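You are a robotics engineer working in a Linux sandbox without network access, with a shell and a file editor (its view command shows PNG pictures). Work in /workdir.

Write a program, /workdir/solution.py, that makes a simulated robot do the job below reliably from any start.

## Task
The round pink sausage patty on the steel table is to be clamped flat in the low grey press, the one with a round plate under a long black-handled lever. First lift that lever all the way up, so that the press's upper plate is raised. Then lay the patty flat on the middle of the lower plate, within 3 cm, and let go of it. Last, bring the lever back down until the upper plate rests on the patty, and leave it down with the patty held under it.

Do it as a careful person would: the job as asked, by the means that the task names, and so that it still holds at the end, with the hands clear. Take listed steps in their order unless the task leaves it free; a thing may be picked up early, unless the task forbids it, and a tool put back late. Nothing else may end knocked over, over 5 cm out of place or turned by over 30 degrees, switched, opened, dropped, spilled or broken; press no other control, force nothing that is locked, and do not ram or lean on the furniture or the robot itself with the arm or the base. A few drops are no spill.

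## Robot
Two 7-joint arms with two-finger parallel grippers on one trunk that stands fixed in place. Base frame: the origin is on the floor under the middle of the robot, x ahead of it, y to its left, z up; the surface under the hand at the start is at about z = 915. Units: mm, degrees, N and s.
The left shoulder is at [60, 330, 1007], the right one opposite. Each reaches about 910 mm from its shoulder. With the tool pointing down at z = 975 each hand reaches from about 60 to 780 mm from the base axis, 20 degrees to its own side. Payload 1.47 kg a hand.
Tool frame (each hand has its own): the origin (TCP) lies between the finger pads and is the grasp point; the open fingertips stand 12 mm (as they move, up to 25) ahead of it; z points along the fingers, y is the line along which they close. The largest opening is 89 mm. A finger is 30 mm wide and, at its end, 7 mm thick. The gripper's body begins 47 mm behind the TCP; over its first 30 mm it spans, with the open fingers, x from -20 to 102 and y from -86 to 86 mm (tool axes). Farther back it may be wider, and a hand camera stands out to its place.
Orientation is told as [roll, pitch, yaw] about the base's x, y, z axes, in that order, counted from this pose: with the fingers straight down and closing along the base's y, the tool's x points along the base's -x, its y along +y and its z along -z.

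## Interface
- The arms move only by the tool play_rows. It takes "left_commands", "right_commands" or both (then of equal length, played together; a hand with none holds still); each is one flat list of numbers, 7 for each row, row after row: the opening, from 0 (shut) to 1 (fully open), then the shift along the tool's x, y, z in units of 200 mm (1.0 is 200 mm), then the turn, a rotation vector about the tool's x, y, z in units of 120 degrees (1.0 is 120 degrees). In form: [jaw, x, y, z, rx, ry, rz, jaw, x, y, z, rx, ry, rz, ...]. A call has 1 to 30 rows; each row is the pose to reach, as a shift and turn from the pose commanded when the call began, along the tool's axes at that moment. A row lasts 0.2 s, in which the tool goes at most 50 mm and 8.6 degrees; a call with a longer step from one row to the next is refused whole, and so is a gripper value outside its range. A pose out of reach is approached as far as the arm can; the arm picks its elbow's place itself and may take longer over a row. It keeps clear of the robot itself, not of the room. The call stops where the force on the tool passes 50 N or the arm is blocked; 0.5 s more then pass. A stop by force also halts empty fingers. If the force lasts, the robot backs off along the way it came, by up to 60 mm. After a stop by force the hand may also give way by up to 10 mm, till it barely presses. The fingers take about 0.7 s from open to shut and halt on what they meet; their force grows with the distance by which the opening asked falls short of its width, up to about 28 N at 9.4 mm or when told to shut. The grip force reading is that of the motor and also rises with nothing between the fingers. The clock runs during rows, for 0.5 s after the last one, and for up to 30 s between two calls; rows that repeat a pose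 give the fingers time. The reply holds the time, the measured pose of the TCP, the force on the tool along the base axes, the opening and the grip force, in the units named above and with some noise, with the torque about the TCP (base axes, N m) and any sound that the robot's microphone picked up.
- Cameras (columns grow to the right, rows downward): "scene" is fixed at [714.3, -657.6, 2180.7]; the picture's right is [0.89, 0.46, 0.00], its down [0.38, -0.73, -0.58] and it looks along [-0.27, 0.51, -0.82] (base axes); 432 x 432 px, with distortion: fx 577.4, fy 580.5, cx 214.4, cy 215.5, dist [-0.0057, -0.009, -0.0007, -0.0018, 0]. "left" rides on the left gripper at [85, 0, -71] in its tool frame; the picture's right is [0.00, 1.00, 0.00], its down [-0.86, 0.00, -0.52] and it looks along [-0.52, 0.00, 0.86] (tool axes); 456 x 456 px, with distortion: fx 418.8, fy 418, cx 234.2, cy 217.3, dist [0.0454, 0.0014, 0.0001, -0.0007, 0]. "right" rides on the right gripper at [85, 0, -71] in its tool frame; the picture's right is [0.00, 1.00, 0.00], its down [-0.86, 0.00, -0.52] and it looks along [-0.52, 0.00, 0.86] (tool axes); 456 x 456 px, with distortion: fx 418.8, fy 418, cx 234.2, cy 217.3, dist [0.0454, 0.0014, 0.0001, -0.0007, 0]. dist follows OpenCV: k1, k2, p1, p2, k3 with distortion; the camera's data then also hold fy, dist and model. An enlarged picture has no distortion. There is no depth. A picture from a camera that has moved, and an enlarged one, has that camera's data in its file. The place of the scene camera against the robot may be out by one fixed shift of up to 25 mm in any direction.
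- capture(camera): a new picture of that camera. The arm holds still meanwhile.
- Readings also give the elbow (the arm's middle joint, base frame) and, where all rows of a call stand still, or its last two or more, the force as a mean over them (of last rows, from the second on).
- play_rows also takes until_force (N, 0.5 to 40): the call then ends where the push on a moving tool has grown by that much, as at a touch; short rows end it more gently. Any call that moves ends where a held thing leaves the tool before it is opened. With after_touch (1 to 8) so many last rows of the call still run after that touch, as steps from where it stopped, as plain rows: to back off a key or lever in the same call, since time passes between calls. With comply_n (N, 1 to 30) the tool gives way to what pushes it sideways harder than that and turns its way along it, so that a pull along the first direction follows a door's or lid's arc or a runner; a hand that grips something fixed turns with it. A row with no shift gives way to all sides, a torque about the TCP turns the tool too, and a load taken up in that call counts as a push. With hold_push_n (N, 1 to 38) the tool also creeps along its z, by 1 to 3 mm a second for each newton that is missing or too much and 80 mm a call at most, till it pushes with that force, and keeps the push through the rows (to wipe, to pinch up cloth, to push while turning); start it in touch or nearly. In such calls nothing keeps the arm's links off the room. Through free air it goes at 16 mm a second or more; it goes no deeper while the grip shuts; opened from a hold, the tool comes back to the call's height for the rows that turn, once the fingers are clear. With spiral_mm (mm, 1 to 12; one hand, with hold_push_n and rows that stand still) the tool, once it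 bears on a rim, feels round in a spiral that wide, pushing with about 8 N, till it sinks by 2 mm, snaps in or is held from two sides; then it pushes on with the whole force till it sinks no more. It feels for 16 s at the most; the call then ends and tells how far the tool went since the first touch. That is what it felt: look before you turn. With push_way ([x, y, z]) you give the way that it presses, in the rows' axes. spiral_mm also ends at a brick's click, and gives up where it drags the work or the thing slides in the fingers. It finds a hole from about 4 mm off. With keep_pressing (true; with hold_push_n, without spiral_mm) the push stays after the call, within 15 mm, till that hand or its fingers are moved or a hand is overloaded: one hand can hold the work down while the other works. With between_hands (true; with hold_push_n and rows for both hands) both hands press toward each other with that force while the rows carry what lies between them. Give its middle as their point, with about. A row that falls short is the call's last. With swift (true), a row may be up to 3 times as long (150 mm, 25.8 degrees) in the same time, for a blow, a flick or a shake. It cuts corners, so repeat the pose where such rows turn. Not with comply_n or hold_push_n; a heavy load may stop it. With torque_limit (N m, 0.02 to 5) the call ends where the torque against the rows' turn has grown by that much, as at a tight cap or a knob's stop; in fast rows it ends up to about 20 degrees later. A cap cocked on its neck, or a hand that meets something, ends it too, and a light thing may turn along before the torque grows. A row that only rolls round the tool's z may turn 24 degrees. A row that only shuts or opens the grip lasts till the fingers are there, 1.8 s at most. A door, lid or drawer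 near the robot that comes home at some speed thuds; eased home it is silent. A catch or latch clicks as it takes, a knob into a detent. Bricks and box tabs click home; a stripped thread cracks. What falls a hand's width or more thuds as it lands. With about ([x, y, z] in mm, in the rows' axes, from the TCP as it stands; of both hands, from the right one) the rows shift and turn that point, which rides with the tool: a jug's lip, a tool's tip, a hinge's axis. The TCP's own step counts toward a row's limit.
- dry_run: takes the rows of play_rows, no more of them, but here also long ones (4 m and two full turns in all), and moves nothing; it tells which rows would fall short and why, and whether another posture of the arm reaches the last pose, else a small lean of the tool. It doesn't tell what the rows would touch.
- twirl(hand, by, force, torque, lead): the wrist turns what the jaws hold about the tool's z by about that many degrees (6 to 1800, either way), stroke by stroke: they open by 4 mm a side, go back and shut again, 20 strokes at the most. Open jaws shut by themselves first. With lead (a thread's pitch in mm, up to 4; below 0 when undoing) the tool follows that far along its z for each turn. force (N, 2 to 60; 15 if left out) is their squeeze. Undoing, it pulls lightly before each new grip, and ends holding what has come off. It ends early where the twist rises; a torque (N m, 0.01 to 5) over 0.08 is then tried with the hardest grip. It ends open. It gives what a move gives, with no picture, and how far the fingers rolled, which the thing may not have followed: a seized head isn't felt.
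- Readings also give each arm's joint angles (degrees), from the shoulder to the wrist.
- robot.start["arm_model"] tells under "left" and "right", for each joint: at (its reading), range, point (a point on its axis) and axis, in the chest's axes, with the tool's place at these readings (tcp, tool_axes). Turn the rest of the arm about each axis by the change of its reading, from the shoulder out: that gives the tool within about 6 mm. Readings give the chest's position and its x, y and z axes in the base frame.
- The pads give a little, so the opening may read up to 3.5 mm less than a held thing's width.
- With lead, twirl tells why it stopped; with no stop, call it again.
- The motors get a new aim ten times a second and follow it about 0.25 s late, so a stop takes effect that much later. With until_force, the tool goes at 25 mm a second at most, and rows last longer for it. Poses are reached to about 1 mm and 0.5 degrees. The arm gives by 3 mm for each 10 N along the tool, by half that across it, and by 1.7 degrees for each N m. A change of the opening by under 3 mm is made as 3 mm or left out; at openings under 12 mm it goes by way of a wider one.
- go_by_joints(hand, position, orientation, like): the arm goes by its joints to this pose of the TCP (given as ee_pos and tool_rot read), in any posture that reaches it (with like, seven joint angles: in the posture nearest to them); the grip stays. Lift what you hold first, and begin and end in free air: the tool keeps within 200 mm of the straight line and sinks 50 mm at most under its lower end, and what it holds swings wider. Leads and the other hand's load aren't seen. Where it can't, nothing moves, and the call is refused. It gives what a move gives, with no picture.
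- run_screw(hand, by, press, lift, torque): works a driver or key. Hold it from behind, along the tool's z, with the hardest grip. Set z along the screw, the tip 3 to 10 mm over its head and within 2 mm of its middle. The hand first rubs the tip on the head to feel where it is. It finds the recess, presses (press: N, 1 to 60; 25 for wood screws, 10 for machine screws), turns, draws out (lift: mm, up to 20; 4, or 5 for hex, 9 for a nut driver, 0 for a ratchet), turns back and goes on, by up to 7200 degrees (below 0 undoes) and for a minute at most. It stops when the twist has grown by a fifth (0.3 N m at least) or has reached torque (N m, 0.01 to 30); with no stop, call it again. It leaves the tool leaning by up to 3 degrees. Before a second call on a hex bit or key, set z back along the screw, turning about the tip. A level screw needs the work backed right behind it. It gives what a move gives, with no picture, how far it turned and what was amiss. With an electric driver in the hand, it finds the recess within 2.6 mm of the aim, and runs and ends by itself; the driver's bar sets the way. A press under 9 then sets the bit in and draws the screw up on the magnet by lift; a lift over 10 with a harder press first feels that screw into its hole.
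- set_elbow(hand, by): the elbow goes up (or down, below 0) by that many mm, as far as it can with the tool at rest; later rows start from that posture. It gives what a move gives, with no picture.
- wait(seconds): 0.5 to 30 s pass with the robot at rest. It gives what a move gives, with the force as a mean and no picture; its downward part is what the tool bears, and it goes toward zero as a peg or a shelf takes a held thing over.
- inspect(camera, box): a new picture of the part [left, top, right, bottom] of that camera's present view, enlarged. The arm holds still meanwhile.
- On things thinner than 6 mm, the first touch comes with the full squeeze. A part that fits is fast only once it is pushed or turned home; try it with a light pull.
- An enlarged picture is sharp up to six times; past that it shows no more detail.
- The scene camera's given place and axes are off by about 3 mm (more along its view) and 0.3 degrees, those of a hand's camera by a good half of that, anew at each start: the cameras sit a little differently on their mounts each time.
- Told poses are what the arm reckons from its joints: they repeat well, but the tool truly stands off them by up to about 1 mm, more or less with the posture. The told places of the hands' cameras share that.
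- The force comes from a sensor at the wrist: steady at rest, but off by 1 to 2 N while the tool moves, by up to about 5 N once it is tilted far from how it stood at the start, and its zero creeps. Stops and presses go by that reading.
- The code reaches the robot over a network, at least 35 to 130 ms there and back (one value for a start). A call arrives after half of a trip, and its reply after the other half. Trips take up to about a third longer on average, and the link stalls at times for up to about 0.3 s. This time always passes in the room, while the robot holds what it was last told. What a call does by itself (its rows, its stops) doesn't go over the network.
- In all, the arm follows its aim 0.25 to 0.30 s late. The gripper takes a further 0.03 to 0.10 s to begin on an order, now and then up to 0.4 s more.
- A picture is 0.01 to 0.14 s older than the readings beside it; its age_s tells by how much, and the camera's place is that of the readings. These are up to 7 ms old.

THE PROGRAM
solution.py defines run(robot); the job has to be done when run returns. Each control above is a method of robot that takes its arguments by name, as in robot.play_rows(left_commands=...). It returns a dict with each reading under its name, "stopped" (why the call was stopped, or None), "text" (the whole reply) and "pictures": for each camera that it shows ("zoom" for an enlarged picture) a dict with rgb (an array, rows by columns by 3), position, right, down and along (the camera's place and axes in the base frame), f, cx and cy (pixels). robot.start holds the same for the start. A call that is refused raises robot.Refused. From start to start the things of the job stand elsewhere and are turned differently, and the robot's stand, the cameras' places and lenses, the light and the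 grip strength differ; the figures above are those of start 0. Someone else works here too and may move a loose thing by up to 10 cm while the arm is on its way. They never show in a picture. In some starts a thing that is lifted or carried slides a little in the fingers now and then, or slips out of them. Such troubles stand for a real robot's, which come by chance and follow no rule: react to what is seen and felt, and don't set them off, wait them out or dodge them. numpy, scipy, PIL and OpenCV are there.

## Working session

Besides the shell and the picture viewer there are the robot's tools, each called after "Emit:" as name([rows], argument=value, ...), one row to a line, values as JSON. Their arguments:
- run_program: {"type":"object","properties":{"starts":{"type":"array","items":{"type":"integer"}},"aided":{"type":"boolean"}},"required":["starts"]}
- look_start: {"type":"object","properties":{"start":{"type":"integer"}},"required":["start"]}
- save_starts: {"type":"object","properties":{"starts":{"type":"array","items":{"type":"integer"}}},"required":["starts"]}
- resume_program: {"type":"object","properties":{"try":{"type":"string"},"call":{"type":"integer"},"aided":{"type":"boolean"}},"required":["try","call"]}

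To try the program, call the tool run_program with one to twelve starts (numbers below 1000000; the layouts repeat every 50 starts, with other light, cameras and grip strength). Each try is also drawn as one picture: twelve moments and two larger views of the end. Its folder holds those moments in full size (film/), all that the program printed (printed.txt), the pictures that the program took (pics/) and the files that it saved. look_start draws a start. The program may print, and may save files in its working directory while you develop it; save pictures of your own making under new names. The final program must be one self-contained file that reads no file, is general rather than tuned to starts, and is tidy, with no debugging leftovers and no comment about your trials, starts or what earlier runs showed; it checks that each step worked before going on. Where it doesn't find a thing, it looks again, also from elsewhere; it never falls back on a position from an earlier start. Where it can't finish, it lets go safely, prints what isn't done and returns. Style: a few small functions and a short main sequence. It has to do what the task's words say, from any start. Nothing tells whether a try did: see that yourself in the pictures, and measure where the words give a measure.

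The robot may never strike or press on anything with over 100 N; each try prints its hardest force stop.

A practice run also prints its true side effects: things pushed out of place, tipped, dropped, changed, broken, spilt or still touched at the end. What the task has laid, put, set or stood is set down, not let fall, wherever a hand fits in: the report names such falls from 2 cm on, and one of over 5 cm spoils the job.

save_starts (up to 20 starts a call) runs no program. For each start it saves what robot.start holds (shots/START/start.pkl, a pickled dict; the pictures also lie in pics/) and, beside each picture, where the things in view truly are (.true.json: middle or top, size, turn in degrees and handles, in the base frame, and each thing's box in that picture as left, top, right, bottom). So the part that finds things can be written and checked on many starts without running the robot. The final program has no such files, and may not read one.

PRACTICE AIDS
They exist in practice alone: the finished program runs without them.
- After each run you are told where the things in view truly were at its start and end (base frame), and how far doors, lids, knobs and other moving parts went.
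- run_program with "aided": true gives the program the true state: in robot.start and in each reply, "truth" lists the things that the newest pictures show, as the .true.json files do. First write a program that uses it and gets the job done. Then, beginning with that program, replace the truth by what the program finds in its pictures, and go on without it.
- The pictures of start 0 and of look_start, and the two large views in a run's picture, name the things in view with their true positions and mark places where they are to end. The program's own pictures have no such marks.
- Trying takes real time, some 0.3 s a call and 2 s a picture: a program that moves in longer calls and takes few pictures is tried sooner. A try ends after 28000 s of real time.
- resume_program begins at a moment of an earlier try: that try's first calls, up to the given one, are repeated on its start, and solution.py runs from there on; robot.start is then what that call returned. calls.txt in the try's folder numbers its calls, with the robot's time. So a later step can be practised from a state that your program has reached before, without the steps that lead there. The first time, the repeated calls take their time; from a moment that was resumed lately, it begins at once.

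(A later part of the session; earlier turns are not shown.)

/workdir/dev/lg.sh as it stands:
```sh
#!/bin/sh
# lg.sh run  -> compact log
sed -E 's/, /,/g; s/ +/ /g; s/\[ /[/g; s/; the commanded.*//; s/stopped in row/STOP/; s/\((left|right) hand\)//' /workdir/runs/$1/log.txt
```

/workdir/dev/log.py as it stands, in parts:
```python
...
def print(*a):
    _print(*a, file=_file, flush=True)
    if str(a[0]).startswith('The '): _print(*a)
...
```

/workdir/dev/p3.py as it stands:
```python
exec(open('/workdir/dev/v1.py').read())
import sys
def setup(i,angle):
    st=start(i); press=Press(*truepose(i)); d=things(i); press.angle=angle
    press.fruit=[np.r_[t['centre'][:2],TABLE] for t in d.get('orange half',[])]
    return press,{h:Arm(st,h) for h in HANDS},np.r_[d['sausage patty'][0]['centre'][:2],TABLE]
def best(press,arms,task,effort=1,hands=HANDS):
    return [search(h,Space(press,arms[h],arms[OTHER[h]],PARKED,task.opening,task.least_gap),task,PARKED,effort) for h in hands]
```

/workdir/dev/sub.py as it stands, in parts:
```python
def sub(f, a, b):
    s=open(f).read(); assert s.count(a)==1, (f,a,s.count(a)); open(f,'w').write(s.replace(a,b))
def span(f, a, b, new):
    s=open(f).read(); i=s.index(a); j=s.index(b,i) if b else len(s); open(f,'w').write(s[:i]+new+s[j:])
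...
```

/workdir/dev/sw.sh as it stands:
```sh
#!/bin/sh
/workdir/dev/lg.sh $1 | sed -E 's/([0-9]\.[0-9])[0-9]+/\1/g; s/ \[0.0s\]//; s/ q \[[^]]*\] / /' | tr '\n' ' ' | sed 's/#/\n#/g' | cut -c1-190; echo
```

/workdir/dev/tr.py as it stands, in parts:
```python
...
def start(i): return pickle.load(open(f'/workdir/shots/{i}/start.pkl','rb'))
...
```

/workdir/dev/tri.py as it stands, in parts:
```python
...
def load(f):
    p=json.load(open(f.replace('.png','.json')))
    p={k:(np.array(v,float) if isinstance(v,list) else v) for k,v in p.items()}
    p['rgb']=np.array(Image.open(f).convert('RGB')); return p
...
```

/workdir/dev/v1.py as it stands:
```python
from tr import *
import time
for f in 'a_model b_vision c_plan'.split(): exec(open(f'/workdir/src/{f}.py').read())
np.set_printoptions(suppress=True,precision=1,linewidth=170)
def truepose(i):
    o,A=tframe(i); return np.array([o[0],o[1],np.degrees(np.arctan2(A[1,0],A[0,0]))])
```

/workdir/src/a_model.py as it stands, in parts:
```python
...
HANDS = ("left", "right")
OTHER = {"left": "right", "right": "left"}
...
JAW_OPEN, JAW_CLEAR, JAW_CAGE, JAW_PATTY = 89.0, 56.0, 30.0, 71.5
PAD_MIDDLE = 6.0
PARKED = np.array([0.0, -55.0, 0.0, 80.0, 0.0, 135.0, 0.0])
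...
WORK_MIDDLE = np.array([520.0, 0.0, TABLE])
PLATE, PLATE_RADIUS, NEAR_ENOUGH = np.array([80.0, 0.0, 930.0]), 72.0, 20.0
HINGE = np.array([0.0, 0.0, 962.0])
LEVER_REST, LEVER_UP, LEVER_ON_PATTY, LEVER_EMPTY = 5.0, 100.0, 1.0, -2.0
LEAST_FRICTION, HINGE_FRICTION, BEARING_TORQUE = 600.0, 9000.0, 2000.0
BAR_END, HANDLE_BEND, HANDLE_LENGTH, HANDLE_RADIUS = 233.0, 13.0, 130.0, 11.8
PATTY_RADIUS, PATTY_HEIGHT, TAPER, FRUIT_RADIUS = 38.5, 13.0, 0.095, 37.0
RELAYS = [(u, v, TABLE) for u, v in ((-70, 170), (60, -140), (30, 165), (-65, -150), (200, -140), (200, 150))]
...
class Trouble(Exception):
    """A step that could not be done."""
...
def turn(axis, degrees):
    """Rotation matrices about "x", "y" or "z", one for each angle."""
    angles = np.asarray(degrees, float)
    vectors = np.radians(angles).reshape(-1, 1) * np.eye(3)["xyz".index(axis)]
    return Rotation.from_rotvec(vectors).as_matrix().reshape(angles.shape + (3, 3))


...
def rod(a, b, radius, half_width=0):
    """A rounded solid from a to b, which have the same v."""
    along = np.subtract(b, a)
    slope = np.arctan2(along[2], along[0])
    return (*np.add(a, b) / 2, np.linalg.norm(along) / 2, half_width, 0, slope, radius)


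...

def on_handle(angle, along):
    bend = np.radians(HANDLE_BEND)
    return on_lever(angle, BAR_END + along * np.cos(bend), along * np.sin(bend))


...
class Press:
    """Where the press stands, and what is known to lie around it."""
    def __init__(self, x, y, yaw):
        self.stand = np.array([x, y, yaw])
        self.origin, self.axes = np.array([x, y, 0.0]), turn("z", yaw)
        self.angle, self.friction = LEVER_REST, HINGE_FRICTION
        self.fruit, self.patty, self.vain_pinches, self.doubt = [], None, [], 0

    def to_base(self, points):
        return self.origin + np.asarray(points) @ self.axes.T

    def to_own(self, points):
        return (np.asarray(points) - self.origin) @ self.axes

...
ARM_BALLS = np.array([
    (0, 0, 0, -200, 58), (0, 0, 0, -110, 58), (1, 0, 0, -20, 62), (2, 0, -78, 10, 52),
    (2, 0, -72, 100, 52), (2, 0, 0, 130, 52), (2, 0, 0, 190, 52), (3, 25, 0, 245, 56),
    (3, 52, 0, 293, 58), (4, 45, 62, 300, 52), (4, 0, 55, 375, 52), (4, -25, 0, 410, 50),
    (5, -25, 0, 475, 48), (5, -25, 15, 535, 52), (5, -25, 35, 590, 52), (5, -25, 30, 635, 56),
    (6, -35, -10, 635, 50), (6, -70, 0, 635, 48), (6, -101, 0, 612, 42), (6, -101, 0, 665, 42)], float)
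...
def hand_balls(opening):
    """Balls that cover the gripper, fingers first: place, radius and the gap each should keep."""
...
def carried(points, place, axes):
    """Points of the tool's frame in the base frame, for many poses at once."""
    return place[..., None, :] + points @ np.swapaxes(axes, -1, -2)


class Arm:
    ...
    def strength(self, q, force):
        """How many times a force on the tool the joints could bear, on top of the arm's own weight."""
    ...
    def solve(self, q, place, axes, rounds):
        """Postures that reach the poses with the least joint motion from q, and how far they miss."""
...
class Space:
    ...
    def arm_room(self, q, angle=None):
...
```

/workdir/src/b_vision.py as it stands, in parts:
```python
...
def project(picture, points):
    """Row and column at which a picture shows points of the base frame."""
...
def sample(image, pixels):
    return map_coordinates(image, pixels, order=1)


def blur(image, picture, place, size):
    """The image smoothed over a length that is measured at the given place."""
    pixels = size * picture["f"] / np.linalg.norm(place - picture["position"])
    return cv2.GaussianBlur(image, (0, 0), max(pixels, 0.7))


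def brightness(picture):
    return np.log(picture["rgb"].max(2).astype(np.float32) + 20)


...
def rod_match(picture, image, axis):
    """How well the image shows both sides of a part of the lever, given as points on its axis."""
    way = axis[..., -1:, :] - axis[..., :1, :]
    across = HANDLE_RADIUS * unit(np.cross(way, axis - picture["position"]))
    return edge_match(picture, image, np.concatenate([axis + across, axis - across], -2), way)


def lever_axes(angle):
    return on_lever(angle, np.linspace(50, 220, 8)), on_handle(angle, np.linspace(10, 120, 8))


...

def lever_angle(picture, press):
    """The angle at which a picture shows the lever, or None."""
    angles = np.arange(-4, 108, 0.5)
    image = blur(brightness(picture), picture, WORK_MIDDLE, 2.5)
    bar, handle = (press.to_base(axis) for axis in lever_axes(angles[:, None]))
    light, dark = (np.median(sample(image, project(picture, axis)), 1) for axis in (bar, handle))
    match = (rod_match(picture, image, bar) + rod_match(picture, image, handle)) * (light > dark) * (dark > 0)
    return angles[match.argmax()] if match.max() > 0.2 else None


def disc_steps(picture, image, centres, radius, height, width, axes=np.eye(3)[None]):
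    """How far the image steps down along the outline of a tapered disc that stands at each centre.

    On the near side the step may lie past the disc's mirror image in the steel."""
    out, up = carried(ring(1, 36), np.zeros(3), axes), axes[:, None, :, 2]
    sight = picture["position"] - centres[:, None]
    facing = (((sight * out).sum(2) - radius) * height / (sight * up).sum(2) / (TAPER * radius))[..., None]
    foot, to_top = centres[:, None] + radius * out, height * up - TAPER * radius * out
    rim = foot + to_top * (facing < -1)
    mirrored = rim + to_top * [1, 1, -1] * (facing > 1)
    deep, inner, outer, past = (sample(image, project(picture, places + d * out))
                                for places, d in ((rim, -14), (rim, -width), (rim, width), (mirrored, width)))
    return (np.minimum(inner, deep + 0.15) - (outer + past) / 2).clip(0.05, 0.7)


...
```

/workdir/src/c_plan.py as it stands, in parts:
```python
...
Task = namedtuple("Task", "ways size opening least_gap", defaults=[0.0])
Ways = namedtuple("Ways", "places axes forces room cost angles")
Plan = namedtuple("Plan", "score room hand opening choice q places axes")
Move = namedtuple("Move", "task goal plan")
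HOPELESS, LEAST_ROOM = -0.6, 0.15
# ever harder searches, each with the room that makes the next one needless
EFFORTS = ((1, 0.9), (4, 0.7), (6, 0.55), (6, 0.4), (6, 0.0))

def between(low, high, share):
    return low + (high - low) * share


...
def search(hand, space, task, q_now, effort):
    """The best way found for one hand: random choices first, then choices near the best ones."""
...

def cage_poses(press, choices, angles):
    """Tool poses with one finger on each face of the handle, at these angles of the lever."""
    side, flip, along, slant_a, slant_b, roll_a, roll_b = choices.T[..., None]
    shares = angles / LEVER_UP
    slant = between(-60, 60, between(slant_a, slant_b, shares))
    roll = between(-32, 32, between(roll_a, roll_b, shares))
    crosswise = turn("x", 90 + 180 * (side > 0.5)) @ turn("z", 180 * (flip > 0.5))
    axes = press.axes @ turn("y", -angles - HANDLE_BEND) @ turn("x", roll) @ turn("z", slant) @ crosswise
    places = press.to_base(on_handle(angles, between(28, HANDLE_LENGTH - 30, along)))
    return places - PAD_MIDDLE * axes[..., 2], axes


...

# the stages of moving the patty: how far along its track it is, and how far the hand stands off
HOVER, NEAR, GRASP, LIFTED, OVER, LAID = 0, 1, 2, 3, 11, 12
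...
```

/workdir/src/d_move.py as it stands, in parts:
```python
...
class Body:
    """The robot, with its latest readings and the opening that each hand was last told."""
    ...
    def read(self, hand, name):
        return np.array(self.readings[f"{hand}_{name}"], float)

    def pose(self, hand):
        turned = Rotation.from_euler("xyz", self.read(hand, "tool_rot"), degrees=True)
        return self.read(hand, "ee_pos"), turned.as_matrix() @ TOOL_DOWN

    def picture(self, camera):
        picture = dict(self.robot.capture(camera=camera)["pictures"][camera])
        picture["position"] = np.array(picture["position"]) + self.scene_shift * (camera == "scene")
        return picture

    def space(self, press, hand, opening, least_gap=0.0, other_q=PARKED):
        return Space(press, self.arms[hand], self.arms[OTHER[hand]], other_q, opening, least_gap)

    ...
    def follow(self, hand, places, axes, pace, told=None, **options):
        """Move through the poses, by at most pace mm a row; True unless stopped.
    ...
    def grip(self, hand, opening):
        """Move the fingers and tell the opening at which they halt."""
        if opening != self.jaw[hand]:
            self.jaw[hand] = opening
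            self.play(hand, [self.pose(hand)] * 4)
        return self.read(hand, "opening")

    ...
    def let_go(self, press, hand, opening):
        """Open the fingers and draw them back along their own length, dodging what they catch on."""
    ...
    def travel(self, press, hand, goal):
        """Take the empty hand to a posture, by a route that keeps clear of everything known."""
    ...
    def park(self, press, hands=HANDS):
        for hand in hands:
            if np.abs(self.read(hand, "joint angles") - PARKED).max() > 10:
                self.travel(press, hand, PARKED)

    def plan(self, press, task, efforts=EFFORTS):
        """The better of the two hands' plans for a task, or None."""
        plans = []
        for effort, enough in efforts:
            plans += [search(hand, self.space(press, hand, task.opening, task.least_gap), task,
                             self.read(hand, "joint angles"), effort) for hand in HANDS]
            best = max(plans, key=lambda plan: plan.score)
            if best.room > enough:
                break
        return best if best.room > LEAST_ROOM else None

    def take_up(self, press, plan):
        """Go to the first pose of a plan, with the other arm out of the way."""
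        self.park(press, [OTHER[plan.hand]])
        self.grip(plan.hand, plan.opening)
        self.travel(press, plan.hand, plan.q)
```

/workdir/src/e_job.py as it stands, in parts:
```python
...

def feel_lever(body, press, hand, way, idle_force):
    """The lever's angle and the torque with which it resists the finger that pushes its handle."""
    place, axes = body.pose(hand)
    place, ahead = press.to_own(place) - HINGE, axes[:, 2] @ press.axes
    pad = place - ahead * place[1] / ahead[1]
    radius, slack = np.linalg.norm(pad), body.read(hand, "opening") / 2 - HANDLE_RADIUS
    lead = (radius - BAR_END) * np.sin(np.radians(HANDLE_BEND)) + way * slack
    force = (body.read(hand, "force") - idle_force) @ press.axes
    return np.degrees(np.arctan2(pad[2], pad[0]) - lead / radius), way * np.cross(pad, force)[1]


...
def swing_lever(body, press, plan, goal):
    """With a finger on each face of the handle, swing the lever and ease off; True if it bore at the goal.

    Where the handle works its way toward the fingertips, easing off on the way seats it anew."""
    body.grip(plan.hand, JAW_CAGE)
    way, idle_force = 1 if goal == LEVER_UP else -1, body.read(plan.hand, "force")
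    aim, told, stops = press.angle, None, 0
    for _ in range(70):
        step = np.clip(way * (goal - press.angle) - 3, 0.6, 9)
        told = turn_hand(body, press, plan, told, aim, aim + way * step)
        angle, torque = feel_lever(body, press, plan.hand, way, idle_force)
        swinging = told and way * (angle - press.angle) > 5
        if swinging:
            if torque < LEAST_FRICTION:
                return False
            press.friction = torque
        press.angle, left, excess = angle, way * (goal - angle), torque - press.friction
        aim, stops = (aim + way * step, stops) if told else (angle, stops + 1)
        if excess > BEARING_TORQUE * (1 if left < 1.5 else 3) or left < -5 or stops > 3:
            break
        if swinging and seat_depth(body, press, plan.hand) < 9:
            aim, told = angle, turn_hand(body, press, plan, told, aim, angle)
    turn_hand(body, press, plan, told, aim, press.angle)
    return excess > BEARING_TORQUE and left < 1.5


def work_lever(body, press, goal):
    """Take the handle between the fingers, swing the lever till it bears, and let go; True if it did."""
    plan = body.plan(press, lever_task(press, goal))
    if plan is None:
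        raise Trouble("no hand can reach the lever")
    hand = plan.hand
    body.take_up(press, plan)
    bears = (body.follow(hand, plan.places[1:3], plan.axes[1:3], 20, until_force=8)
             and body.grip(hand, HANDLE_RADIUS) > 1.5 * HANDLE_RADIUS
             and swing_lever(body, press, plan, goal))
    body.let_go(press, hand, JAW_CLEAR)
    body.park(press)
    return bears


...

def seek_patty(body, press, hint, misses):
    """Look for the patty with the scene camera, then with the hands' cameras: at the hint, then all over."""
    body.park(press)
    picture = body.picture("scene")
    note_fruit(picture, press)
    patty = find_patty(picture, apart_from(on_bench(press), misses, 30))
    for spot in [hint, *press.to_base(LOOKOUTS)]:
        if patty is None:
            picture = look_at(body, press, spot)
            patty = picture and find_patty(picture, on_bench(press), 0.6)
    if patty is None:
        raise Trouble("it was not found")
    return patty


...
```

```bash
cd /workdir && cp -r src src_bak6 && cat dev/sub.py && dev/sw.sh 027_start130 | grep -v go_b | awk -F'[# ]' '$2<60' | grep -E "feel_lever|op 30" | cut -c1-150; cat > dev/la.py <<'E'
from p3 import *
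import re,glob
def curve(picture, press):
    angles = np.arange(-4, 108, 0.5)
    image = blur(brightness(picture), picture, WORK_MIDDLE, 2.5)
    bar, handle = (press.to_base(axis) for axis in lever_axes(angles[:, None]))
    light, dark = (np.median(sample(image, project(picture, axis)), 1) for axis in (bar, handle))
    return angles,(rod_match(picture, image, bar) + rod_match(picture, image, handle)) * (light > dark) * (dark > 0)
data=[]
for d in sorted(glob.glob('/workdir/runs/0[123]*_start*')):
    n=int(d.split('/')[-1][:3])
    if n<18 or 21<=n<=26: continue
    t=open(d+'/log.txt').read()
    fits=[np.array(x.split(),float) for x in re.findall(r'fit_press Press \[([^\]]*)\]',t)]
    if len(fits)<3: print('skip',d); continue
    press=Press(*fits[-2]); shift=press.to_base(PLATE)-Press(*fits[-1]).to_base(PLATE)
    pics=sorted(glob.glob(d+'/pics/*_scene.png')); pics=[p for p in pics if '/000_' not in p]
    k=-1; felt=5.0; L=t.split('\n')
    for j,l in enumerate(L):
        m=re.match(r'>> work_lever (\w+) angle ([-\d.]+)',l)
        if m: felt=float(m.group(2)) if m.group(1)=='True' else None
        if "capture {'camera': 'scene'}" in l:
            k+=1
            if felt is not None and k>0 and k<len(pics) and (L[j+1].startswith('>> lever_angle') or L[j+1].startswith('>> fit_press')):
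                pic=load(pics[k]); pic['position']=np.array(pic['position'])+shift
                data.append((d.split('/')[-1],pic,press.stand,felt))
import pickle; pickle.dump(data,open('la.pkl','wb'))
for name,pic,stand,felt in data:
    a,m=curve(pic,Press(*stand)); near=m[np.abs(a-felt)<4].max()
    if abs(a[m.argmax()]-felt)>3 or m.max()<0.25: print(name,felt,a[m.argmax()],round(m.max(),2),round(near/m.max(),2))
print(len(data))
E
cd dev && python3 la.py
```

```text
def sub(f, a, b):
    s=open(f).read(); assert s.count(a)==1, (f,a,s.count(a)); open(f,'w').write(s.replace(a,b))
def span(f, a, b, new):
    s=open(f).read(); i=s.index(a); j=s.index(b,i) if b else len(s); open(f,'w').write(s[:i]+new+s[j:])
A,B,C,D,E=['/workdir/src/'+n for n in 'a_model.py b_vision.py c_plan.py d_move.py e_job.py'.split()]
#37 play n3 73.0 l [887.5,246.5,1013.2] [77.9,33.9,-132.3] F [0.3,-0.3,-0.2] op 30.5 0.0  
#38 play n6 75.6 l [878.3,257.3,1041.9] [80.9,38.2,-133.0] F [6.8,8.1,-22.0] op 33.9 11.2  >> feel_lever (8.5,7674.7) 
#39 play n6 78.2 l [861.9,257.2,1091.7] [87.0,44.5,-132.0] F [16.0,8.9,-19.3] op 33.9 11.6  >> feel_lever (17.7,8055.3) 
#40 play n3 80.9 l [869.4,245.7,1082.5] [85.7,41.3,-132.6] F [0.2,-0.3,0.0] op 30.0 0.1  
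#41 play n6 83.5 l [852.1,253.0,1108.9] [89.2,46.5,-132.1] F [13.8,6.9,-20.0] op 34.4 11.4  >> feel_lever (21.6,7940.6) 
#42 play n6 86.2 l [824.6,251.9,1154.2] [95.3,53.2,-130.5] F [19.9,9.2,-15.4] op 34.4 12.9  >> feel_lever (30.9,8042.7) 
#43 play n6 88.8 l [790.0,249.2,1194.9] [102.7,59.7,-127.2] F [22.2,10.6,-11.4] op 34.7 12.9  >> feel_lever (40.4,7999.7) 
#44 play n6 91.4 l [749.8,246.0,1229.0] [112.1,66.7,-121.4] F [23.1,11.7,-7.8] op 34.7 12.7  >> feel_lever (49.8,7920.7) 
#45 play n3 92.9 l [760.5,235.5,1224.1] [109.7,63.9,-124.8] F [-0.2,-0.4,0.3] op 30.0 0.1  
#46 play n6 95.7 l [725.1,235.4,1243.4] [116.9,69.7,-119.8] F [21.6,4.2,-6.7] op 33.9 9.9  >> feel_lever (55.8,7173.1) 
#47 play n6 98.3 l [678.3,232.0,1265.6] [134.0,76.1,-105.1] F [21.9,6.1,-5.6] op 33.9 11.1  >> feel_lever (65.0,7383.7) 
#48 play n6 101.0 l [628.9,228.6,1280.2] [172.8,80.0,-68.5] F [20.1,7.7,-3.7] op 33.9 11.3  >> feel_lever (74.0,6805.5) 
#49 play n6 103.7 l [577.8,224.5,1286.4] [-144.2,78.2,-27.2] F [20.7,9.4,0.5] op 34.4 11.5  >> feel_lever (83.0,6953.5) 
#50 play n6 106.3 l [526.8,220.7,1284.7] [-118.7,71.9,-2.8] F [19.9,12.4,3.0] op 34.4 12.2  >> feel_lever (92.0,6890.7) 
#51 play n3 107.6 l [537.3,211.8,1285.9] [-120.9,73.3,-6.6] F [0.3,-0.5,-0.7] op 30.5 0.0  
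#52 play n3 109.3 l [514.3,210.6,1282.8] [-112.9,70.2,1.3] F [20.3,1.4,5.2] op 33.3 9.5  >> feel_lever (95.1,6752.1) 
#53 play n3 110.5 l [504.2,209.7,1280.8] [-110.2,68.6,4.1] F [20.2,2.0,5.2] op 33.3 9.6  >> feel_lever (96.9,6754.2) 
#54 play n3 111.7 l [500.6,209.3,1280.2] [-110.1,68.3,4.3] F [19.9,2.3,5.2] op 33.3 9.2  >> feel_lever (97.5,6676.6) 
#55 play n3 112.9 l [497.9,209.4,1279.9] [-108.4,67.7,5.7] F [19.9,2.3,5.5] op 33.3 9.7  >> feel_lever (98.0,6705.9) 
#56 play n3 114.1 l [494.2,209.0,1278.8] [-108.1,67.1,5.8] F [20.0,2.8,6.0] op 33.3 10.1  >> feel_lever (98.7,6791.3) 
#57 play n3 115.3 l [490.9,208.6,1278.0] [-108.0,66.4,6.2] F [20.0,2.6,5.8] op 33.3 9.4  >> feel_lever (99.3,6774.0) 
#58 play n3 116.5 l [487.6,208.6,1277.3] [-106.8,65.7,7.1] F [19.2,2.2,7.3] op 33.3 9.4  >> feel_lever (99.8,6636.7) 
#59 play n3 117.7 l [485.3,208.2,1276.5] [-107.0,65.6,7.2] F [24.4,2.7,8.1] op 33.9 11.7  >> feel_lever (100.2,8353.6) 
018_start18 5.0 0.0 0.48 0.88
018_start18 -0.1 -3.5 0.56 1.0
018_start19 5.0 -1.5 0.49 0.91
018_start19 -0.5 4.0 0.56 0.96
019_start20 5.0 0.5 0.5 0.87
019_start20 0.1 -3.5 0.48 1.0
019_start21 0.2 4.5 0.47 0.99
019_start31 5.0 -4.0 0.46 0.92
019_start31 -0.1 -4.0 0.49 1.0
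020_start45 5.0 0.5 0.41 0.97
020_start45 0.2 -4.0 0.54 0.94
027_start130 5.0 18.0 0.51 0.92
027_start130 100.3 105.5 0.72 1.0
027_start130 0.3 16.5 0.44 0.96
113
```

```bash
cd /workdir/dev && cat > la2.py <<'E'
from p3 import *
import pickle
data=pickle.load(open('la.pkl','rb'))
def curve(picture, press, w):
    angles = np.arange(-4, 108, 0.5)
    image = blur(brightness(picture), picture, WORK_MIDDLE, 2.5)
    bar, handle = (press.to_base(axis) for axis in lever_axes(angles[:, None]))
    light, dark = (sample(image, project(picture, axis)) for axis in (bar, handle))
    j=sample(image, project(picture, press.to_base(on_handle(angles[:,None],np.array(w[1:])))))
    joint = (j[:,0]-j[:,1]).clip(0, 1)
    return angles,(rod_match(picture, image, bar) + rod_match(picture, image, handle)) * (1+w[0]*joint) * (np.median(light,1) > np.median(dark,1)) * (np.median(dark,1) > 0)
for w in ((0,-13,10),(0.5,-13,10),(0.5,-6,6),(1,-6,6),(1,-10,2),(1,-3,9),(2,-6,6),(2,-8,4)):
    e=[];r=[];mx=[]
    for name,pic,stand,felt in data:
        a,m=curve(pic,Press(*stand),w); e.append(a[m.argmax()]-felt); r.append(np.interp(felt,a,m)/m.max()); mx.append(m.max())
    e=np.array(e); print(w,np.sort(e)[[0,1,2,5,-6,-3,-2,-1]],e.mean().round(2),e.std().round(2),(np.sort(r)[:5]*100).round(),round(min(mx),2))
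E
python3 la2.py
```

```text
(0, -13, 10) [-9.  -6.5 -5.  -4.2  2.1  5.2 13.  16.2] 0.08 2.71 [12. 15. 20. 28. 51.] 0.38
(0.5, -13, 10) [-1.5 -1.5 -1.5 -0.9  4.   4.5  4.5  7.7] 0.62 1.41 [14. 15. 20. 28. 50.] 0.54
(0.5, -6, 6) [-1.  -0.9 -0.8 -0.6  3.6  4.3  4.5  5.7] 0.84 1.34 [12. 19. 23. 28. 49.] 0.46
(1, -6, 6) [-0.9 -0.8 -0.7 -0.5  4.   4.3  4.5  5.2] 0.99 1.37 [12. 21. 25. 28. 46.] 0.55
(1, -10, 2) [-1.5 -0.9 -0.7 -0.5  4.5  4.6  5.   7.5] 1.66 1.71 [14. 15. 20. 28. 39.] 0.51
(1, -3, 9) [-2.3 -1.5 -1.  -0.7  3.   4.   4.   5.7] 0.57 1.21 [12. 22. 26. 28. 46.] 0.54
(2, -6, 6) [-0.9 -0.8 -0.7 -0.5  3.9  4.3  4.5  5.2] 0.98 1.35 [12. 25. 28. 28. 31.] 0.55
(2, -8, 4) [-1.  -0.9 -0.8 -0.5  4.3  4.5  4.5  5. ] 1.36 1.51 [14. 19. 21. 28. 30.] 0.55
```

```bash
cd /workdir/dev && cat > ed1.py <<'E'
from sub import *
span(B,'def lever_angle','def disc_steps','''def lever_angle(picture, press):
    """The angle at which a picture shows the lever's sides and the start of its dark handle, or None."""
    angles = np.arange(-4, 108, 0.5)[:, None]
    image = blur(brightness(picture), picture, WORK_MIDDLE, 2.5)
    bar, handle, seam = map(press.to_base, (*lever_axes(angles), on_handle(angles, np.array([8, -4]))))
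    light, dark, step = (sample(image, project(picture, part)) for part in (bar, handle, seam))
    match = (rod_match(picture, image, bar) + rod_match(picture, image, handle)) * (1 + np.diff(step)[:, 0].clip(0, 1))
    match *= (np.median(light, 1) > np.median(dark, 1)) & (np.median(dark, 1) > 0)
    return angles[match.argmax(), 0] if match.max() > 0.25 else None


''')
sub(A,'''def on_handle(angle, along):
    bend = np.radians(HANDLE_BEND)
''','''def on_handle(angle, along):
    """A point on the lever's axis, counted from the start of its handle."""
    bend = np.radians(HANDLE_BEND) * (along > 0)
''')
sub(A,'LEVER_REST, LEVER_UP, LEVER_ON_PATTY, LEVER_EMPTY = 5.0, 100.0, 1.0, -2.0','LEVER_REST, LEVER_HALF, LEVER_UP, LEVER_ON_PATTY, LEVER_EMPTY = 5.0, 45.0, 100.0, 1.0, -2.0')
sub(A,'''PATTY_RADIUS, PATTY_HEIGHT, TAPER''','''AT_HANDLE, AT_BAR = (28.0, 100.0), (-100.0, -35.0)
PATTY_RADIUS, PATTY_HEIGHT, TAPER''')
span(C,'def cage_poses','# the stages of moving','''def cage_poses(press, choices, angles, stretch):
    """Tool poses with one finger on each face of a stretch of the lever, at these angles."""
    side, flip, along, slant_a, slant_b, roll_a, roll_b = choices.T[..., None]
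    along, shares = between(*stretch, along), angles / LEVER_UP
    slope = angles + HANDLE_BEND * (along > 0)
    slant = between(-60, 60, between(slant_a, slant_b, shares))
    roll = between(-32, 32, between(roll_a, roll_b, shares))
    crosswise = turn("x", 90 + 180 * (side > 0.5)) @ turn("z", 180 * (flip > 0.5))
    axes = press.axes @ turn("y", -slope) @ turn("x", roll) @ turn("z", slant) @ crosswise
    return press.to_base(on_handle(angles, along)) - PAD_MIDDLE * axes[..., 2], axes


def lever_task(press, goal, stretch=AT_HANDLE, torque=HINGE_FRICTION):
    """Ways to come up to the lever, swing it to the goal angle and leave it."""
    angles = between(press.angle, goal, np.r_[0, 0, np.linspace(0, 1, 11), 1, 1])
    back = np.r_[90, 45, np.zeros(11), 45, 90]

    def ways(choices):
        places, axes = cage_poses(press, choices, angles, stretch)
        rolls = (2 * choices[:, 5:7] - 1) ** 2
        slants = (2 * choices[:, 3:5] - 1) ** 2
        cost = 0.5 * (1 - choices[:, 2]) + 0.2 * rolls.sum(1) + 0.08 * slants.sum(1)
        onward = np.cross(places - press.to_base(HINGE), press.axes[:, 1]) * np.sign(goal - press.angle)
        forces = -torque * onward / (onward ** 2).sum(2, keepdims=True) * (back == 0)[:, None]
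        return Ways(places - back[:, None] * axes[..., 2], axes, forces, np.ones_like(cost), cost, angles)
    return Task(ways, 7, JAW_CLEAR)


''')
E
python3 ed1.py; cat > p12.py <<'E'
from p3 import *
for i in (7,23,30):
  press,arms,patty=setup(i,5.0); press.patty=patty
  res={}
  for name,stretch,tq in (('H',AT_HANDLE,6000),('B',AT_BAR,3000)):
    t=lever_task(press,LEVER_HALF,stretch,tq)
    out=[]
    for p in best(press,arms,t,4):
        w=t.ways(p.choice[None]); q=p.q[None]; s=[]; qs=[]
        for k in range(len(w.angles)):
            q,_=arms[p.hand].solve(q,w.places[:,k],w.axes[:,k],8); qs.append(q[0])
            if 2<=k<13: s.append(arms[p.hand].strength(q,w.forces[:,k])[0]*tq/1000)
        c=p.choice; res[name,p.hand]=np.array(qs)
        print(i,name,f'{p.hand[0]} room {p.room:.2f} side {c[0]:.1f} along {between(*stretch,c[2]):.0f} slant {between(-60,60,c[3]):.0f} roll {between(-32,32,c[5]):.0f} Nm {s[0]:.1f} {min(s):.1f} {s[-1]:.1f}',p.q.round())
  for m in HANDS:
    B=[]
    for n,h in (('H',m),('B',OTHER[m])):
        pl,ax,b=arms[h].pose(res[n,h]); hb=hand_balls(JAW_CLEAR)
        B.append(np.concatenate([b,carried(hb[:,:3],pl,ax)],1)); r=np.r_[ARM_BALLS[:,4],hb[:,3]]
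    d=np.linalg.norm(B[0][:,:,None]-B[1][:,None],axis=3)-r[:,None]-r
    print('  main',m,'gap',d.min((1,2)).round(),'arms',d[:,:20,:20].min().round())
E
python3 p12.py
```

```text
7 H l room 0.61 side 0.1 along 29 slant 37 roll 32 Nm 4.7 4.7 10.5 [ 47.  48. -56.  90. 131.  62. -56.]
7 H r room 0.45 side 0.8 along 28 slant -43 roll -30 Nm 4.0 4.0 6.5 [ 68.  70. -77.  88. 156.  56. -40.]
7 B l room 0.53 side 0.8 along -35 slant -42 roll -32 Nm 2.7 2.7 5.0 [ 47.  56.  -8.  50. -65.  76.  38.]
7 B r room 0.96 side 1.0 along -35 slant -21 roll -32 Nm 3.6 3.6 9.0 [ 56.  53. -66.  82. 115.  69. -23.]
  main left gap [74. 19. -7. -7. -6. -6. -5. -4. -4. -3. -2. -2. -1. 29. 86.] arms 137.0
  main right gap [-61. -63. -63. -76. -87. -81. -69. -66. -63. -71. -73. -70. -62. -60. -78.] arms -87.0
23 H l room 0.92 side 0.8 along 33 slant -36 roll -32 Nm 6.1 6.1 6.7 [ 63.  75. -78.  66.  -5.  50.  29.]
23 H r room -0.93 side 0.9 along 29 slant -38 roll -24 Nm 3.0 2.8 3.2 [   6.   82.   64.   56.  -34.  -12. -151.]
23 B l room 0.88 side 0.7 along -35 slant -26 roll -32 Nm 4.4 4.4 11.9 [ 49.  58. -37.  50. -34.  79.  26.]
23 B r room 0.58 side 0.9 along -64 slant -32 roll -32 Nm 2.3 2.3 5.2 [ 76.  71. -83.  79. 134.  61. -11.]
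  main left gap [-63. -68. -69. -68. -68. -66. -69. -71. -73. -75. -77. -79. -81. -78. -75.] arms -81.0
  main right gap [-49. -50.  10.   6. -10.  64.   3.   0. -33. -42. -57. -63. -58. -54. -75.] arms -75.0
30 H l room 0.92 side 0.9 along 51 slant -36 roll -32 Nm 6.1 6.1 7.0 [ 61.  73. -74.  63. -11.  53.  31.]
30 H r room -0.77 side 0.9 along 28 slant -38 roll -25 Nm 3.5 3.5 6.0 [-140.  -89.  129.   -3.   -1.  121.  108.]
30 B l room 0.91 side 0.9 along -35 slant -26 roll -32 Nm 5.1 4.1 4.2 [-119.  -74.  100.   52.    8.   77.   11.]
30 B r room 0.66 side 0.6 along -57 slant -31 roll -32 Nm 2.4 2.4 5.7 [ 75.  70. -82.  79. 134.  64. -12.]
  main left gap [-68. -73. -72. -72. -71. -71. -70. -69. -69. -72. -75. -78. -81. -77. -76.] arms -81.0
  main right gap [ 33. 137. 145. 160. 176. 160. 174. 175. 148.  11. -24. -34. -40. -36. -41.] arms -32.0
```

```bash
cd /workdir/dev && cat > ed2.py <<'E'
from sub import *
sub(A,'AT_HANDLE, AT_BAR = (28.0, 100.0), (-100.0, -35.0)','AT_HANDLE, AT_BAR = (28.0, 100.0), (-100.0, -52.0)')
sub(A,'self.angle, self.friction = LEVER_REST, HINGE_FRICTION','self.angle, self.friction, self.stalled = LEVER_REST, HINGE_FRICTION, False')
sub(C,'''Move = namedtuple("Move", "task goal plan")
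''','''Move = namedtuple("Move", "task goal plan")
# where a hand may take the lever, from which of its sides (0 is that of +v), and the torque that it needs
Hold = namedtuple("Hold", "stretch sides torque", defaults=[AT_HANDLE, (0, 1), HINGE_FRICTION])
''')
sub(C,'''def cage_poses(press, choices, angles, stretch):
    """Tool poses with one finger on each face of a stretch of the lever, at these angles."""''','''def cage_poses(press, choices, angles, hold=Hold()):
    """Tool poses with one finger on each face of the lever, at these angles of it."""''')
sub(C,'    along, shares = between(*stretch, along), angles / LEVER_UP','    side, along, shares = between(*hold.sides, side), between(*hold.stretch, along), angles / LEVER_UP')
sub(C,'stretch=AT_HANDLE, torque=HINGE_FRICTION):','hold=Hold()):')
sub(C,'cage_poses(press, choices, angles, stretch)\n','cage_poses(press, choices, angles, hold)\n')
sub(C,'forces = -torque * onward','forces = -hold.torque * onward')
sub(D,'''efforts=EFFORTS):
        """The better of the two hands' plans for a task, or None."""''','''efforts=EFFORTS, hands=HANDS):
        """The best plan that any of the hands has for a task, or None."""''')
sub(D,'effort) for hand in HANDS]','effort) for hand in hands]')
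sub(E,'''    body.grip(plan.hand, JAW_CAGE)
    way, idle_force''','''    way, idle_force''')
sub(E,'''        if excess > BEARING_TORQUE * (1 if left < 1.5 else 3) or left < -5 or stops > 3:
''','''        press.stalled = way * (aim - angle) > 8 or stops > 3
        if excess > BEARING_TORQUE * (1 if left < 1.5 else 3) or left < -5 or press.stalled:
''')
span(E,'def work_lever','def seek_patty','''def take_lever(body, plan):
    """Bring the fingers round the lever and leave them loosely closed; True if it was felt between them."""
    if not body.follow(plan.hand, plan.places[1:3], plan.axes[1:3], 20, until_force=8):
        return False
    width = body.grip(plan.hand, HANDLE_RADIUS)
    body.grip(plan.hand, JAW_CAGE)
    return width > 1.5 * HANDLE_RADIUS


def work_lever(body, press, goal):
    """Take the handle, swing the lever till it bears, and let go; True if it did."""
    plan = body.plan(press, lever_task(press, goal))
    if plan is None:
        raise Trouble("no hand can reach the lever")
    body.take_up(press, plan)
    bears = take_lever(body, plan) and swing_lever(body, press, plan, goal)
    body.let_go(press, plan.hand, JAW_CLEAR)
    body.park(press)
    return bears


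def plan_heave(body, press):
    """Plans for the nearer hand at the handle and the other at the bar, each from its own side, or none."""
    aside = {hand: press.to_own(body.arms[hand].shoulder)[1] for hand in HANDS}
    near, far = sorted(HANDS, key=lambda hand: abs(aside[hand]))
    plans = []
    for hand, stretch, share in ((near, AT_HANDLE, 0.8), (far, AT_BAR, 0.4)):
        hold = Hold(stretch, [float(aside[hand] < aside[OTHER[hand]])] * 2, share * HINGE_FRICTION)
        plans.append(body.plan(press, lever_task(press, LEVER_HALF, hold), hands=[hand]))
    apart = all(plans) and body.space(press, far, JAW_CLEAR, other_q=plans[0].q).arm_room(plans[1].q[None])[0]
    return plans if apart > LEAST_ROOM else []


def heave_lever(body, press):
    """Raise a lever that stalls one outstretched arm halfway with both hands, turn by turn; True if it went."""
    plans, press.stalled = plan_heave(body, press), False
    for plan in plans:
        body.grip(plan.hand, plan.opening)
        body.travel(press, plan.hand, plan.q)
    went = bool(plans) and all(take_lever(body, plan) for plan in plans)
    if went:
        stages = [*range(2, 13), 11]
        went = all(body.follow(plan.hand, plan.places[b], plan.axes[b], 14, (plan.places[a], plan.axes[a]),
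                               until_force=40) for a, b in zip(stages, stages[1:]) for plan in plans)
        press.angle = feel_lever(body, press, plans[0].hand, 0, 0)[0]
    for plan in plans:
        body.let_go(press, plan.hand, JAW_CLEAR)
    body.park(press)
    return went


def lever_stays(body, press, felt):
    """Whether the lever stands where it was felt to stop; if not, its angle is taken from a picture."""
    seen = lever_angle(body.picture("scene"), press)
    stays = felt and (seen is None or abs(seen - press.angle) < 12)
    if not stays and seen is not None:
        press.angle = seen
    return stays


def set_lever(body, press, goal):
    """Bring the lever to its goal, and see that it stays there."""
    for _ in range(4):
        bears = work_lever(body, press, goal)
        if press.stalled and press.angle + 10 < LEVER_HALF < goal:
            lever_stays(body, press, heave_lever(body, press))
        elif lever_stays(body, press, bears):
            return
    raise Trouble(f"the lever stands at about {press.angle:.0f} degrees, not at {goal:.0f}")


''')
E
python3 ed2.py; cat > p12.py <<'E'
from p3 import *
for f in 'd_move e_job'.split(): exec(open(f'/workdir/src/{f}.py').read())
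class R: pass
for i in (7,7,23,30):
  press,arms,patty=setup(i,5.0); press.patty=patty
  r=R(); r.start=start(i); body=Body(r); body.readings=dict(r.start)
  for h in HANDS: body.readings[h+'_joint angles']=PARKED
  t0=time.time(); plans=plan_heave(body,press); B=[]
  print(i,len(plans),round(time.time()-t0))
  for p in plans:
        q=p.q[None]; s=[]; qs=[]
        for k in range(15):
            q,_=arms[p.hand].solve(q,p.places[k][None],p.axes[k][None],8); qs.append(q[0])
            on=np.cross(p.places[k]-press.to_base(HINGE),press.axes[:,1]); f=-1000*on/(on@on)
            if 2<=k<13: s.append(arms[p.hand].strength(q,f[None])[0])
        c=p.choice
        print(f'  {p.hand[0]} room {p.room:.2f} r {np.linalg.norm(press.to_own(p.places[2])-HINGE):.0f} slant {between(-60,60,c[3]):.0f} roll {between(-32,32,c[5]):.0f} Nm {s[0]:.1f} {min(s):.1f} {s[-1]:.1f}',p.q.round())
        pl,ax,b=arms[p.hand].pose(np.array(qs)); hb=hand_balls(JAW_CLEAR)
        B.append(np.concatenate([b,carried(hb[:,:3],pl,ax)],1)); rr=np.r_[ARM_BALLS[:,4],hb[:,3]]
  if plans:
    d=np.linalg.norm(B[0][:,:,None]-B[1][:,None],axis=3)-rr[:,None]-rr
    print('  gap',d.min((1,2)).round(),'arms',d[:,:20,:20].min().round(),np.unravel_index(d.argmin(),d.shape))
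E
python3 p12.py
```

```text
7 2 16
  l room 0.49 r 257 slant 39 roll 32 Nm 5.0 5.0 11.7 [ 52.  52. -63.  92. 137.  65. -54.]
  r room 0.91 r 175 slant -16 roll -32 Nm 3.6 3.6 10.0 [ 58.  59. -76.  82. 120.  81. -19.]
  gap [79. 31. -8. -7. -6. -6. -5. -4. -3. -3. -2. -1. -0. 40. 91.] arms 111.0 (np.int64(2), np.int64(48), np.int64(27))
7 2 20
  l room 0.49 r 256 slant 39 roll 32 Nm 5.0 5.0 11.8 [ 52.  52. -63.  92. 137.  65. -54.]
  r room 0.92 r 179 slant -18 roll -32 Nm 3.6 3.6 9.7 [ 58.  57. -73.  83. 118.  77. -20.]
  gap [78. 28. -5. -5. -4. -4. -3. -2. -1. -1.  0.  1.  2. 38. 92.] arms 114.0 (np.int64(2), np.int64(48), np.int64(27))
23 2 26
  l room 0.57 r 326 slant 41 roll 28 Nm 5.4 5.4 12.8 [ 31.  53. -58.  86. 136.  72. -53.]
  r room 0.46 r 172 slant -39 roll -32 Nm 2.4 2.4 4.8 [ 80.  78. -88.  82. 142.  56.  -8.]
  gap [115.  62.  16.  16.  17.  17.  17.  17.  18.  18.  18.  19.  19.  71. 120.] arms 109.0 (np.int64(2), np.int64(49), np.int64(29))
30 2 26
  l room 0.69 r 327 slant 40 roll 32 Nm 6.4 6.4 15.0 [ 34.  46. -58.  91. 130.  66. -56.]
  r room 0.53 r 178 slant -37 roll -32 Nm 2.6 2.6 5.5 [ 79.  73. -85.  82. 138.  59. -12.]
  gap [113.  60.  14.  14.  14.  14.  14.  13.  13.  13.  13.  13.  13.  64. 112.] arms 117.0 (np.int64(12), np.int64(49), np.int64(29))
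```

```bash
cd /workdir/dev && cat > p13.py <<'E'
from p3 import *
for f in 'd_move e_job'.split(): exec(open(f'/workdir/src/{f}.py').read())
class R: pass
def show(p):
        q=p.q[None]; s=[]; qs=[]
        for k in range(15):
            q,_=arms[p.hand].solve(q,p.places[k][None],p.axes[k][None],8); qs.append(q[0])
            on=np.cross(p.places[k]-press.to_base(HINGE),press.axes[:,1]); f=-1000*on/(on@on)
            if 2<=k<13: s.append(arms[p.hand].strength(q,f[None])[0])
        c=p.choice
        print(f'  {p.hand[0]} room {p.room:.2f} flip {c[1]>.5} r {np.linalg.norm(press.to_own(p.places[2])-HINGE):.0f} slant {between(-60,60,c[3:5])} roll {between(-32,32,c[5:7])} Nm {np.array(s)}',p.q.round())
        return np.array(qs)
for i in (7,23,30):
  press,arms,patty=setup(i,5.0); press.patty=patty
  r=R(); r.start=start(i); body=Body(r); body.readings=dict(r.start)
  for h in HANDS: body.readings[h+'_joint angles']=PARKED
  main=body.plan(press,lever_task(press,LEVER_UP)); qs=show(main)
  hb=hand_balls(JAW_CAGE); old=press.solids
  def solids(angle=None):
      a=press.angle if angle is None else angle
      pl,ax=cage_poses(press,main.choice[None],np.array([a]))
      return old(angle)+[rod(p,p,rr) for p,rr in zip(press.to_own(carried(hb[:,:3],pl[0,0],ax[0,0])),hb[:,3])]
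  press.solids=solids
  print('  camera',np.array(solids()[-2][:3]))
  h=OTHER[main.hand]
  for op in (56,46):
    sp=body.space(press,h,op,other_q=qs[2]); del sp.robot[20:23]
    t=lever_task(press,40,Hold((-110,-10),(0,1),3500))._replace(opening=op)
    t0=time.time(); p=search(h,sp,t,PARKED,4); print(i,op,round(time.time()-t0)); show(p)
E
python3 p13.py
```

```text
  l room 0.40 flip False r 256 slant [ 42.8 -28.1] roll [32.  19.5] Nm [ 5.7  5.8  6.3  7.2  8.8 11.5 14.3 16.3 19.8 26.8 26.6] [-120.  -73.   96.   95.  154.   77.  -40.]
  camera [ 253.7  108.4 1058.9]
7 56 4
  r room 0.26 flip False r 135 slant [-4.3 30.6] roll [-25.4 -12. ] Nm [2.2 2.3 2.3 2.4 2.5 2.6 2.7 2.9 3.1 3.3 3.5] [ 21.  42. -18.  72.  83.  73. -23.]
7 46 4
  r room 0.11 flip False r 178 slant [-44.4  12. ] roll [-25.9  -5.3] Nm [3.5 3.6 3.8 4.  4.3 4.5 4.8 5.1 5.5 5.9 6.3] [ -4.  32.  35.  93. 138.  15. -91.]
  l room 0.61 flip False r 294 slant [ 41.4 -12.4] roll [31.8 20.5] Nm [ 7.1  7.5  8.4  9.9 12.4 14.6 16.5 19.4 24.1 29.1 29.2] [ 44.  68. -82.  96. 148.  86. -43.]
  camera [ 291.8  108.5 1070.8]
23 56 4
  r room 0.50 flip False r 160 slant [-34.   15.2] roll [-32.  -15.6] Nm [2.5 2.6 2.7 2.8 2.9 3.1 3.3 3.5 3.7 4.  4.4] [ 80.  75. -87.  83. 139.  61.  -9.]
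23 46 4
  r room 0.50 flip False r 165 slant [-35.5  14.8] roll [-31.3  -9.6] Nm [2.5 2.5 2.7 2.8 2.9 3.1 3.2 3.5 3.7 4.  4.3] [ 80.  73. -84.  82. 139.  58. -11.]
  l room 0.69 flip False r 321 slant [ 42.9 -11.4] roll [31.6 22.3] Nm [ 7.5  8.2  9.4 11.4 13.4 14.7 16.7 19.7 24.4 32.8 32.5] [-135.  -68.   98.   96.  149.   82.  -42.]
  camera [ 315.   108.9 1078.5]
30 56 4
  r room 0.56 flip False r 174 slant [-34.9  13. ] roll [-32.  -15.9] Nm [2.6 2.7 2.8 3.  3.1 3.3 3.5 3.8 4.  4.4 4.8] [ 79.  75. -87.  82. 139.  62. -11.]
30 46 4
  r room 0.58 flip False r 175 slant [-37.9   9. ] roll [-30.4 -10.4] Nm [2.7 2.8 2.9 3.  3.2 3.3 3.5 3.8 4.1 4.4 4.8] [ 79.  66. -77.  83. 136.  53. -18.]
```

```bash
cd /workdir/dev && cat > p14.py <<'E'
exec(open('p13.py').read().split('for i in (7')[0])
src=open('/workdir/src/c_plan.py').read()
code=src[src.index('def cage_poses'):src.index('def lever_task')].replace('between(-60, 60,','between(-SL, SL,')
exec(code)
for SL in (30,34):
 for LEVER_HALF in (32,60):
  i=7
  press,arms,patty=setup(i,5.0); press.patty=patty
  r=R(); r.start=start(i); body=Body(r); body.readings=dict(r.start)
  for h in HANDS: body.readings[h+'_joint angles']=PARKED
  plans=plan_heave(body,press); B=[]; print(SL,LEVER_HALF)
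  for p in plans:
        qs=show(p)
        pl,ax,b=arms[p.hand].pose(np.array(qs)); hb=hand_balls(JAW_CLEAR)
        B.append(np.concatenate([b,carried(hb[:,:3],pl,ax)],1)); rr=np.r_[ARM_BALLS[:,4],hb[:,3]]
  if plans:
    d=np.linalg.norm(B[0][:,:,None]-B[1][:,None],axis=3)-rr[:,None]-rr
    print('  gap',d.min((1,2)).round(),'arms',d[:,:20,:20].min().round())
E
python3 p14.py
```

```text
30 32
  l room 0.50 flip False r 258 slant [38.9 29.1] roll [31.8 25.8] Nm [5.1 5.2 5.4 5.6 5.9 6.2 6.5 6.9 7.3 7.7 8.2] [-127.  -55.  113.   92.  139.   68.  -52.]
  r room 0.92 flip False r 178 slant [-20.3 -18.2] roll [-32.  -23.6] Nm [3.6 3.8 4.  4.2 4.4 4.7 4.9 5.2 5.6 6.  6.4] [ 57.  49. -64.  85. 111.  68. -24.]
  gap [79. 30. -7. -6. -6. -6. -6. -5. -5. -4. -4. -4. -3. 35. 85.] arms 122.0
30 60
  l room 0.58 flip False r 257 slant [ 42.1 -48.2] roll [32. 32.] Nm [ 5.5  5.5  5.6  5.8  6.1  6.6  7.3  8.4  9.8 11.8 14.7] [ 59.  74. -85.  94. 153.  79. -38.]
  r room 0.91 flip False r 179 slant [-20.8 -20.7] roll [-32.  -28.1] Nm [ 3.6  3.9  4.3  4.9  5.5  6.4  7.3  7.7  8.2  8.9 10.1] [ 56.  46. -60.  85. 108.  64. -25.]
  gap [ 79.  30.  -6.  -3.   3.  10.  17.  25.  32.  39.  44.  47.  48.  65. 127.] arms 127.0
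34 32
  l room 0.51 flip False r 256 slant [38.7 29.2] roll [31.7 25.9] Nm [5.1 5.3 5.4 5.7 5.9 6.2 6.5 6.9 7.3 7.7 8.2] [ 53.  55. -67.  92. 139.  68. -52.]
  r room 0.90 flip False r 179 slant [-20.8 -22.5] roll [-32.  -19.5] Nm [3.6 3.7 3.9 4.1 4.3 4.5 4.8 5.1 5.4 5.7 6.1] [ 55.  46. -59.  85. 108.  64. -25.]
  gap [79. 29. -5. -5. -4. -4. -4. -3. -3. -3. -2. -2. -2. 35. 86.] arms 129.0
34 60
  l room 0.59 flip False r 256 slant [ 41.9 -48.7] roll [31.9 31.7] Nm [ 5.5  5.5  5.6  5.8  6.1  6.6  7.3  8.3  9.7 11.7 14.4] [ 59.  75. -85.  94. 154.  79. -38.]
  r room 0.92 flip False r 175 slant [-17.4  -6.4] roll [-32. -21.] Nm [ 3.6  4.   4.5  5.   5.7  6.6  7.7  8.4  9.4 10.9 13.3] [ 59.  63. -81.  82. 124.  84. -17.]
  gap [ 79.  31.  -7.  -2.   4.  12.  20.  26.  33.  39.  45.  45.  44.  64. 126.] arms 93.0
```

```bash
cd /workdir/dev && sed -i 's/^exec(code)/import p3; exec(code,p3.__dict__)/; s/^  i=7/  i=7; p3.SL=SL/' p14.py && python3 p14.py | cut -c1-150
```

```text
30 32
30 60
  l room 0.28 flip False r 266 slant [60. 60.] roll [22.  31.6] Nm [ 3.9  4.3  4.8  5.4  6.2  7.3  8.6 10.3 12.7 15.9 20.4] [ 40.  62. -64.  79. 139. 
  r room 0.91 flip False r 179 slant [-39.4 -40.2] roll [-32.  -17.8] Nm [ 3.6  3.9  4.4  4.9  5.5  6.3  7.3  8.2  8.7  9.4 10.5] [ 56.  49. -64.  84.
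  gap [ 99.  48.   6.   6.   6.   6.   6.   6.   6.   6.   6.   6.   6.  49. 100.] arms 146.0
34 32
  l room 0.29 flip False r 257 slant [60. 60.] roll [28.3 29.7] Nm [4.1 4.3 4.5 4.8 5.  5.4 5.7 6.2 6.6 7.2 7.8] [-19.  42.  38.  84.  89.  29. -66.]
  r room 0.93 flip False r 179 slant [-39.8   4.8] roll [-32.  -26.6] Nm [3.8 4.  4.1 4.3 4.5 4.7 4.9 5.2 5.5 5.9 6.3] [ 61.  53. -70.  86. 116.  71. 
  gap [86. 35. -1. -1. -1. -1. -1. -1. -1. -1. -1. -1. -1. 32. 85.] arms 196.0
34 60
  l room 0.32 flip False r 273 slant [60.  56.9] roll [25.7 27.7] Nm [ 4.1  4.5  5.   5.6  6.3  7.3  8.6 10.2 12.3 15.2 19.1] [ 43.  57. -61.  82. 137
  r room 0.93 flip False r 179 slant [-34.  -21.7] roll [-32. -17.] Nm [ 3.7  4.1  4.5  5.1  5.7  6.6  7.7  9.1 11.  11.7 12.6] [ 59.  57. -74.  84. 1
  gap [ 94.  48.   0.   1.   1.   2.   2.   2.   3.   4.   4.   5.   5.  51. 100.] arms 134.0
```

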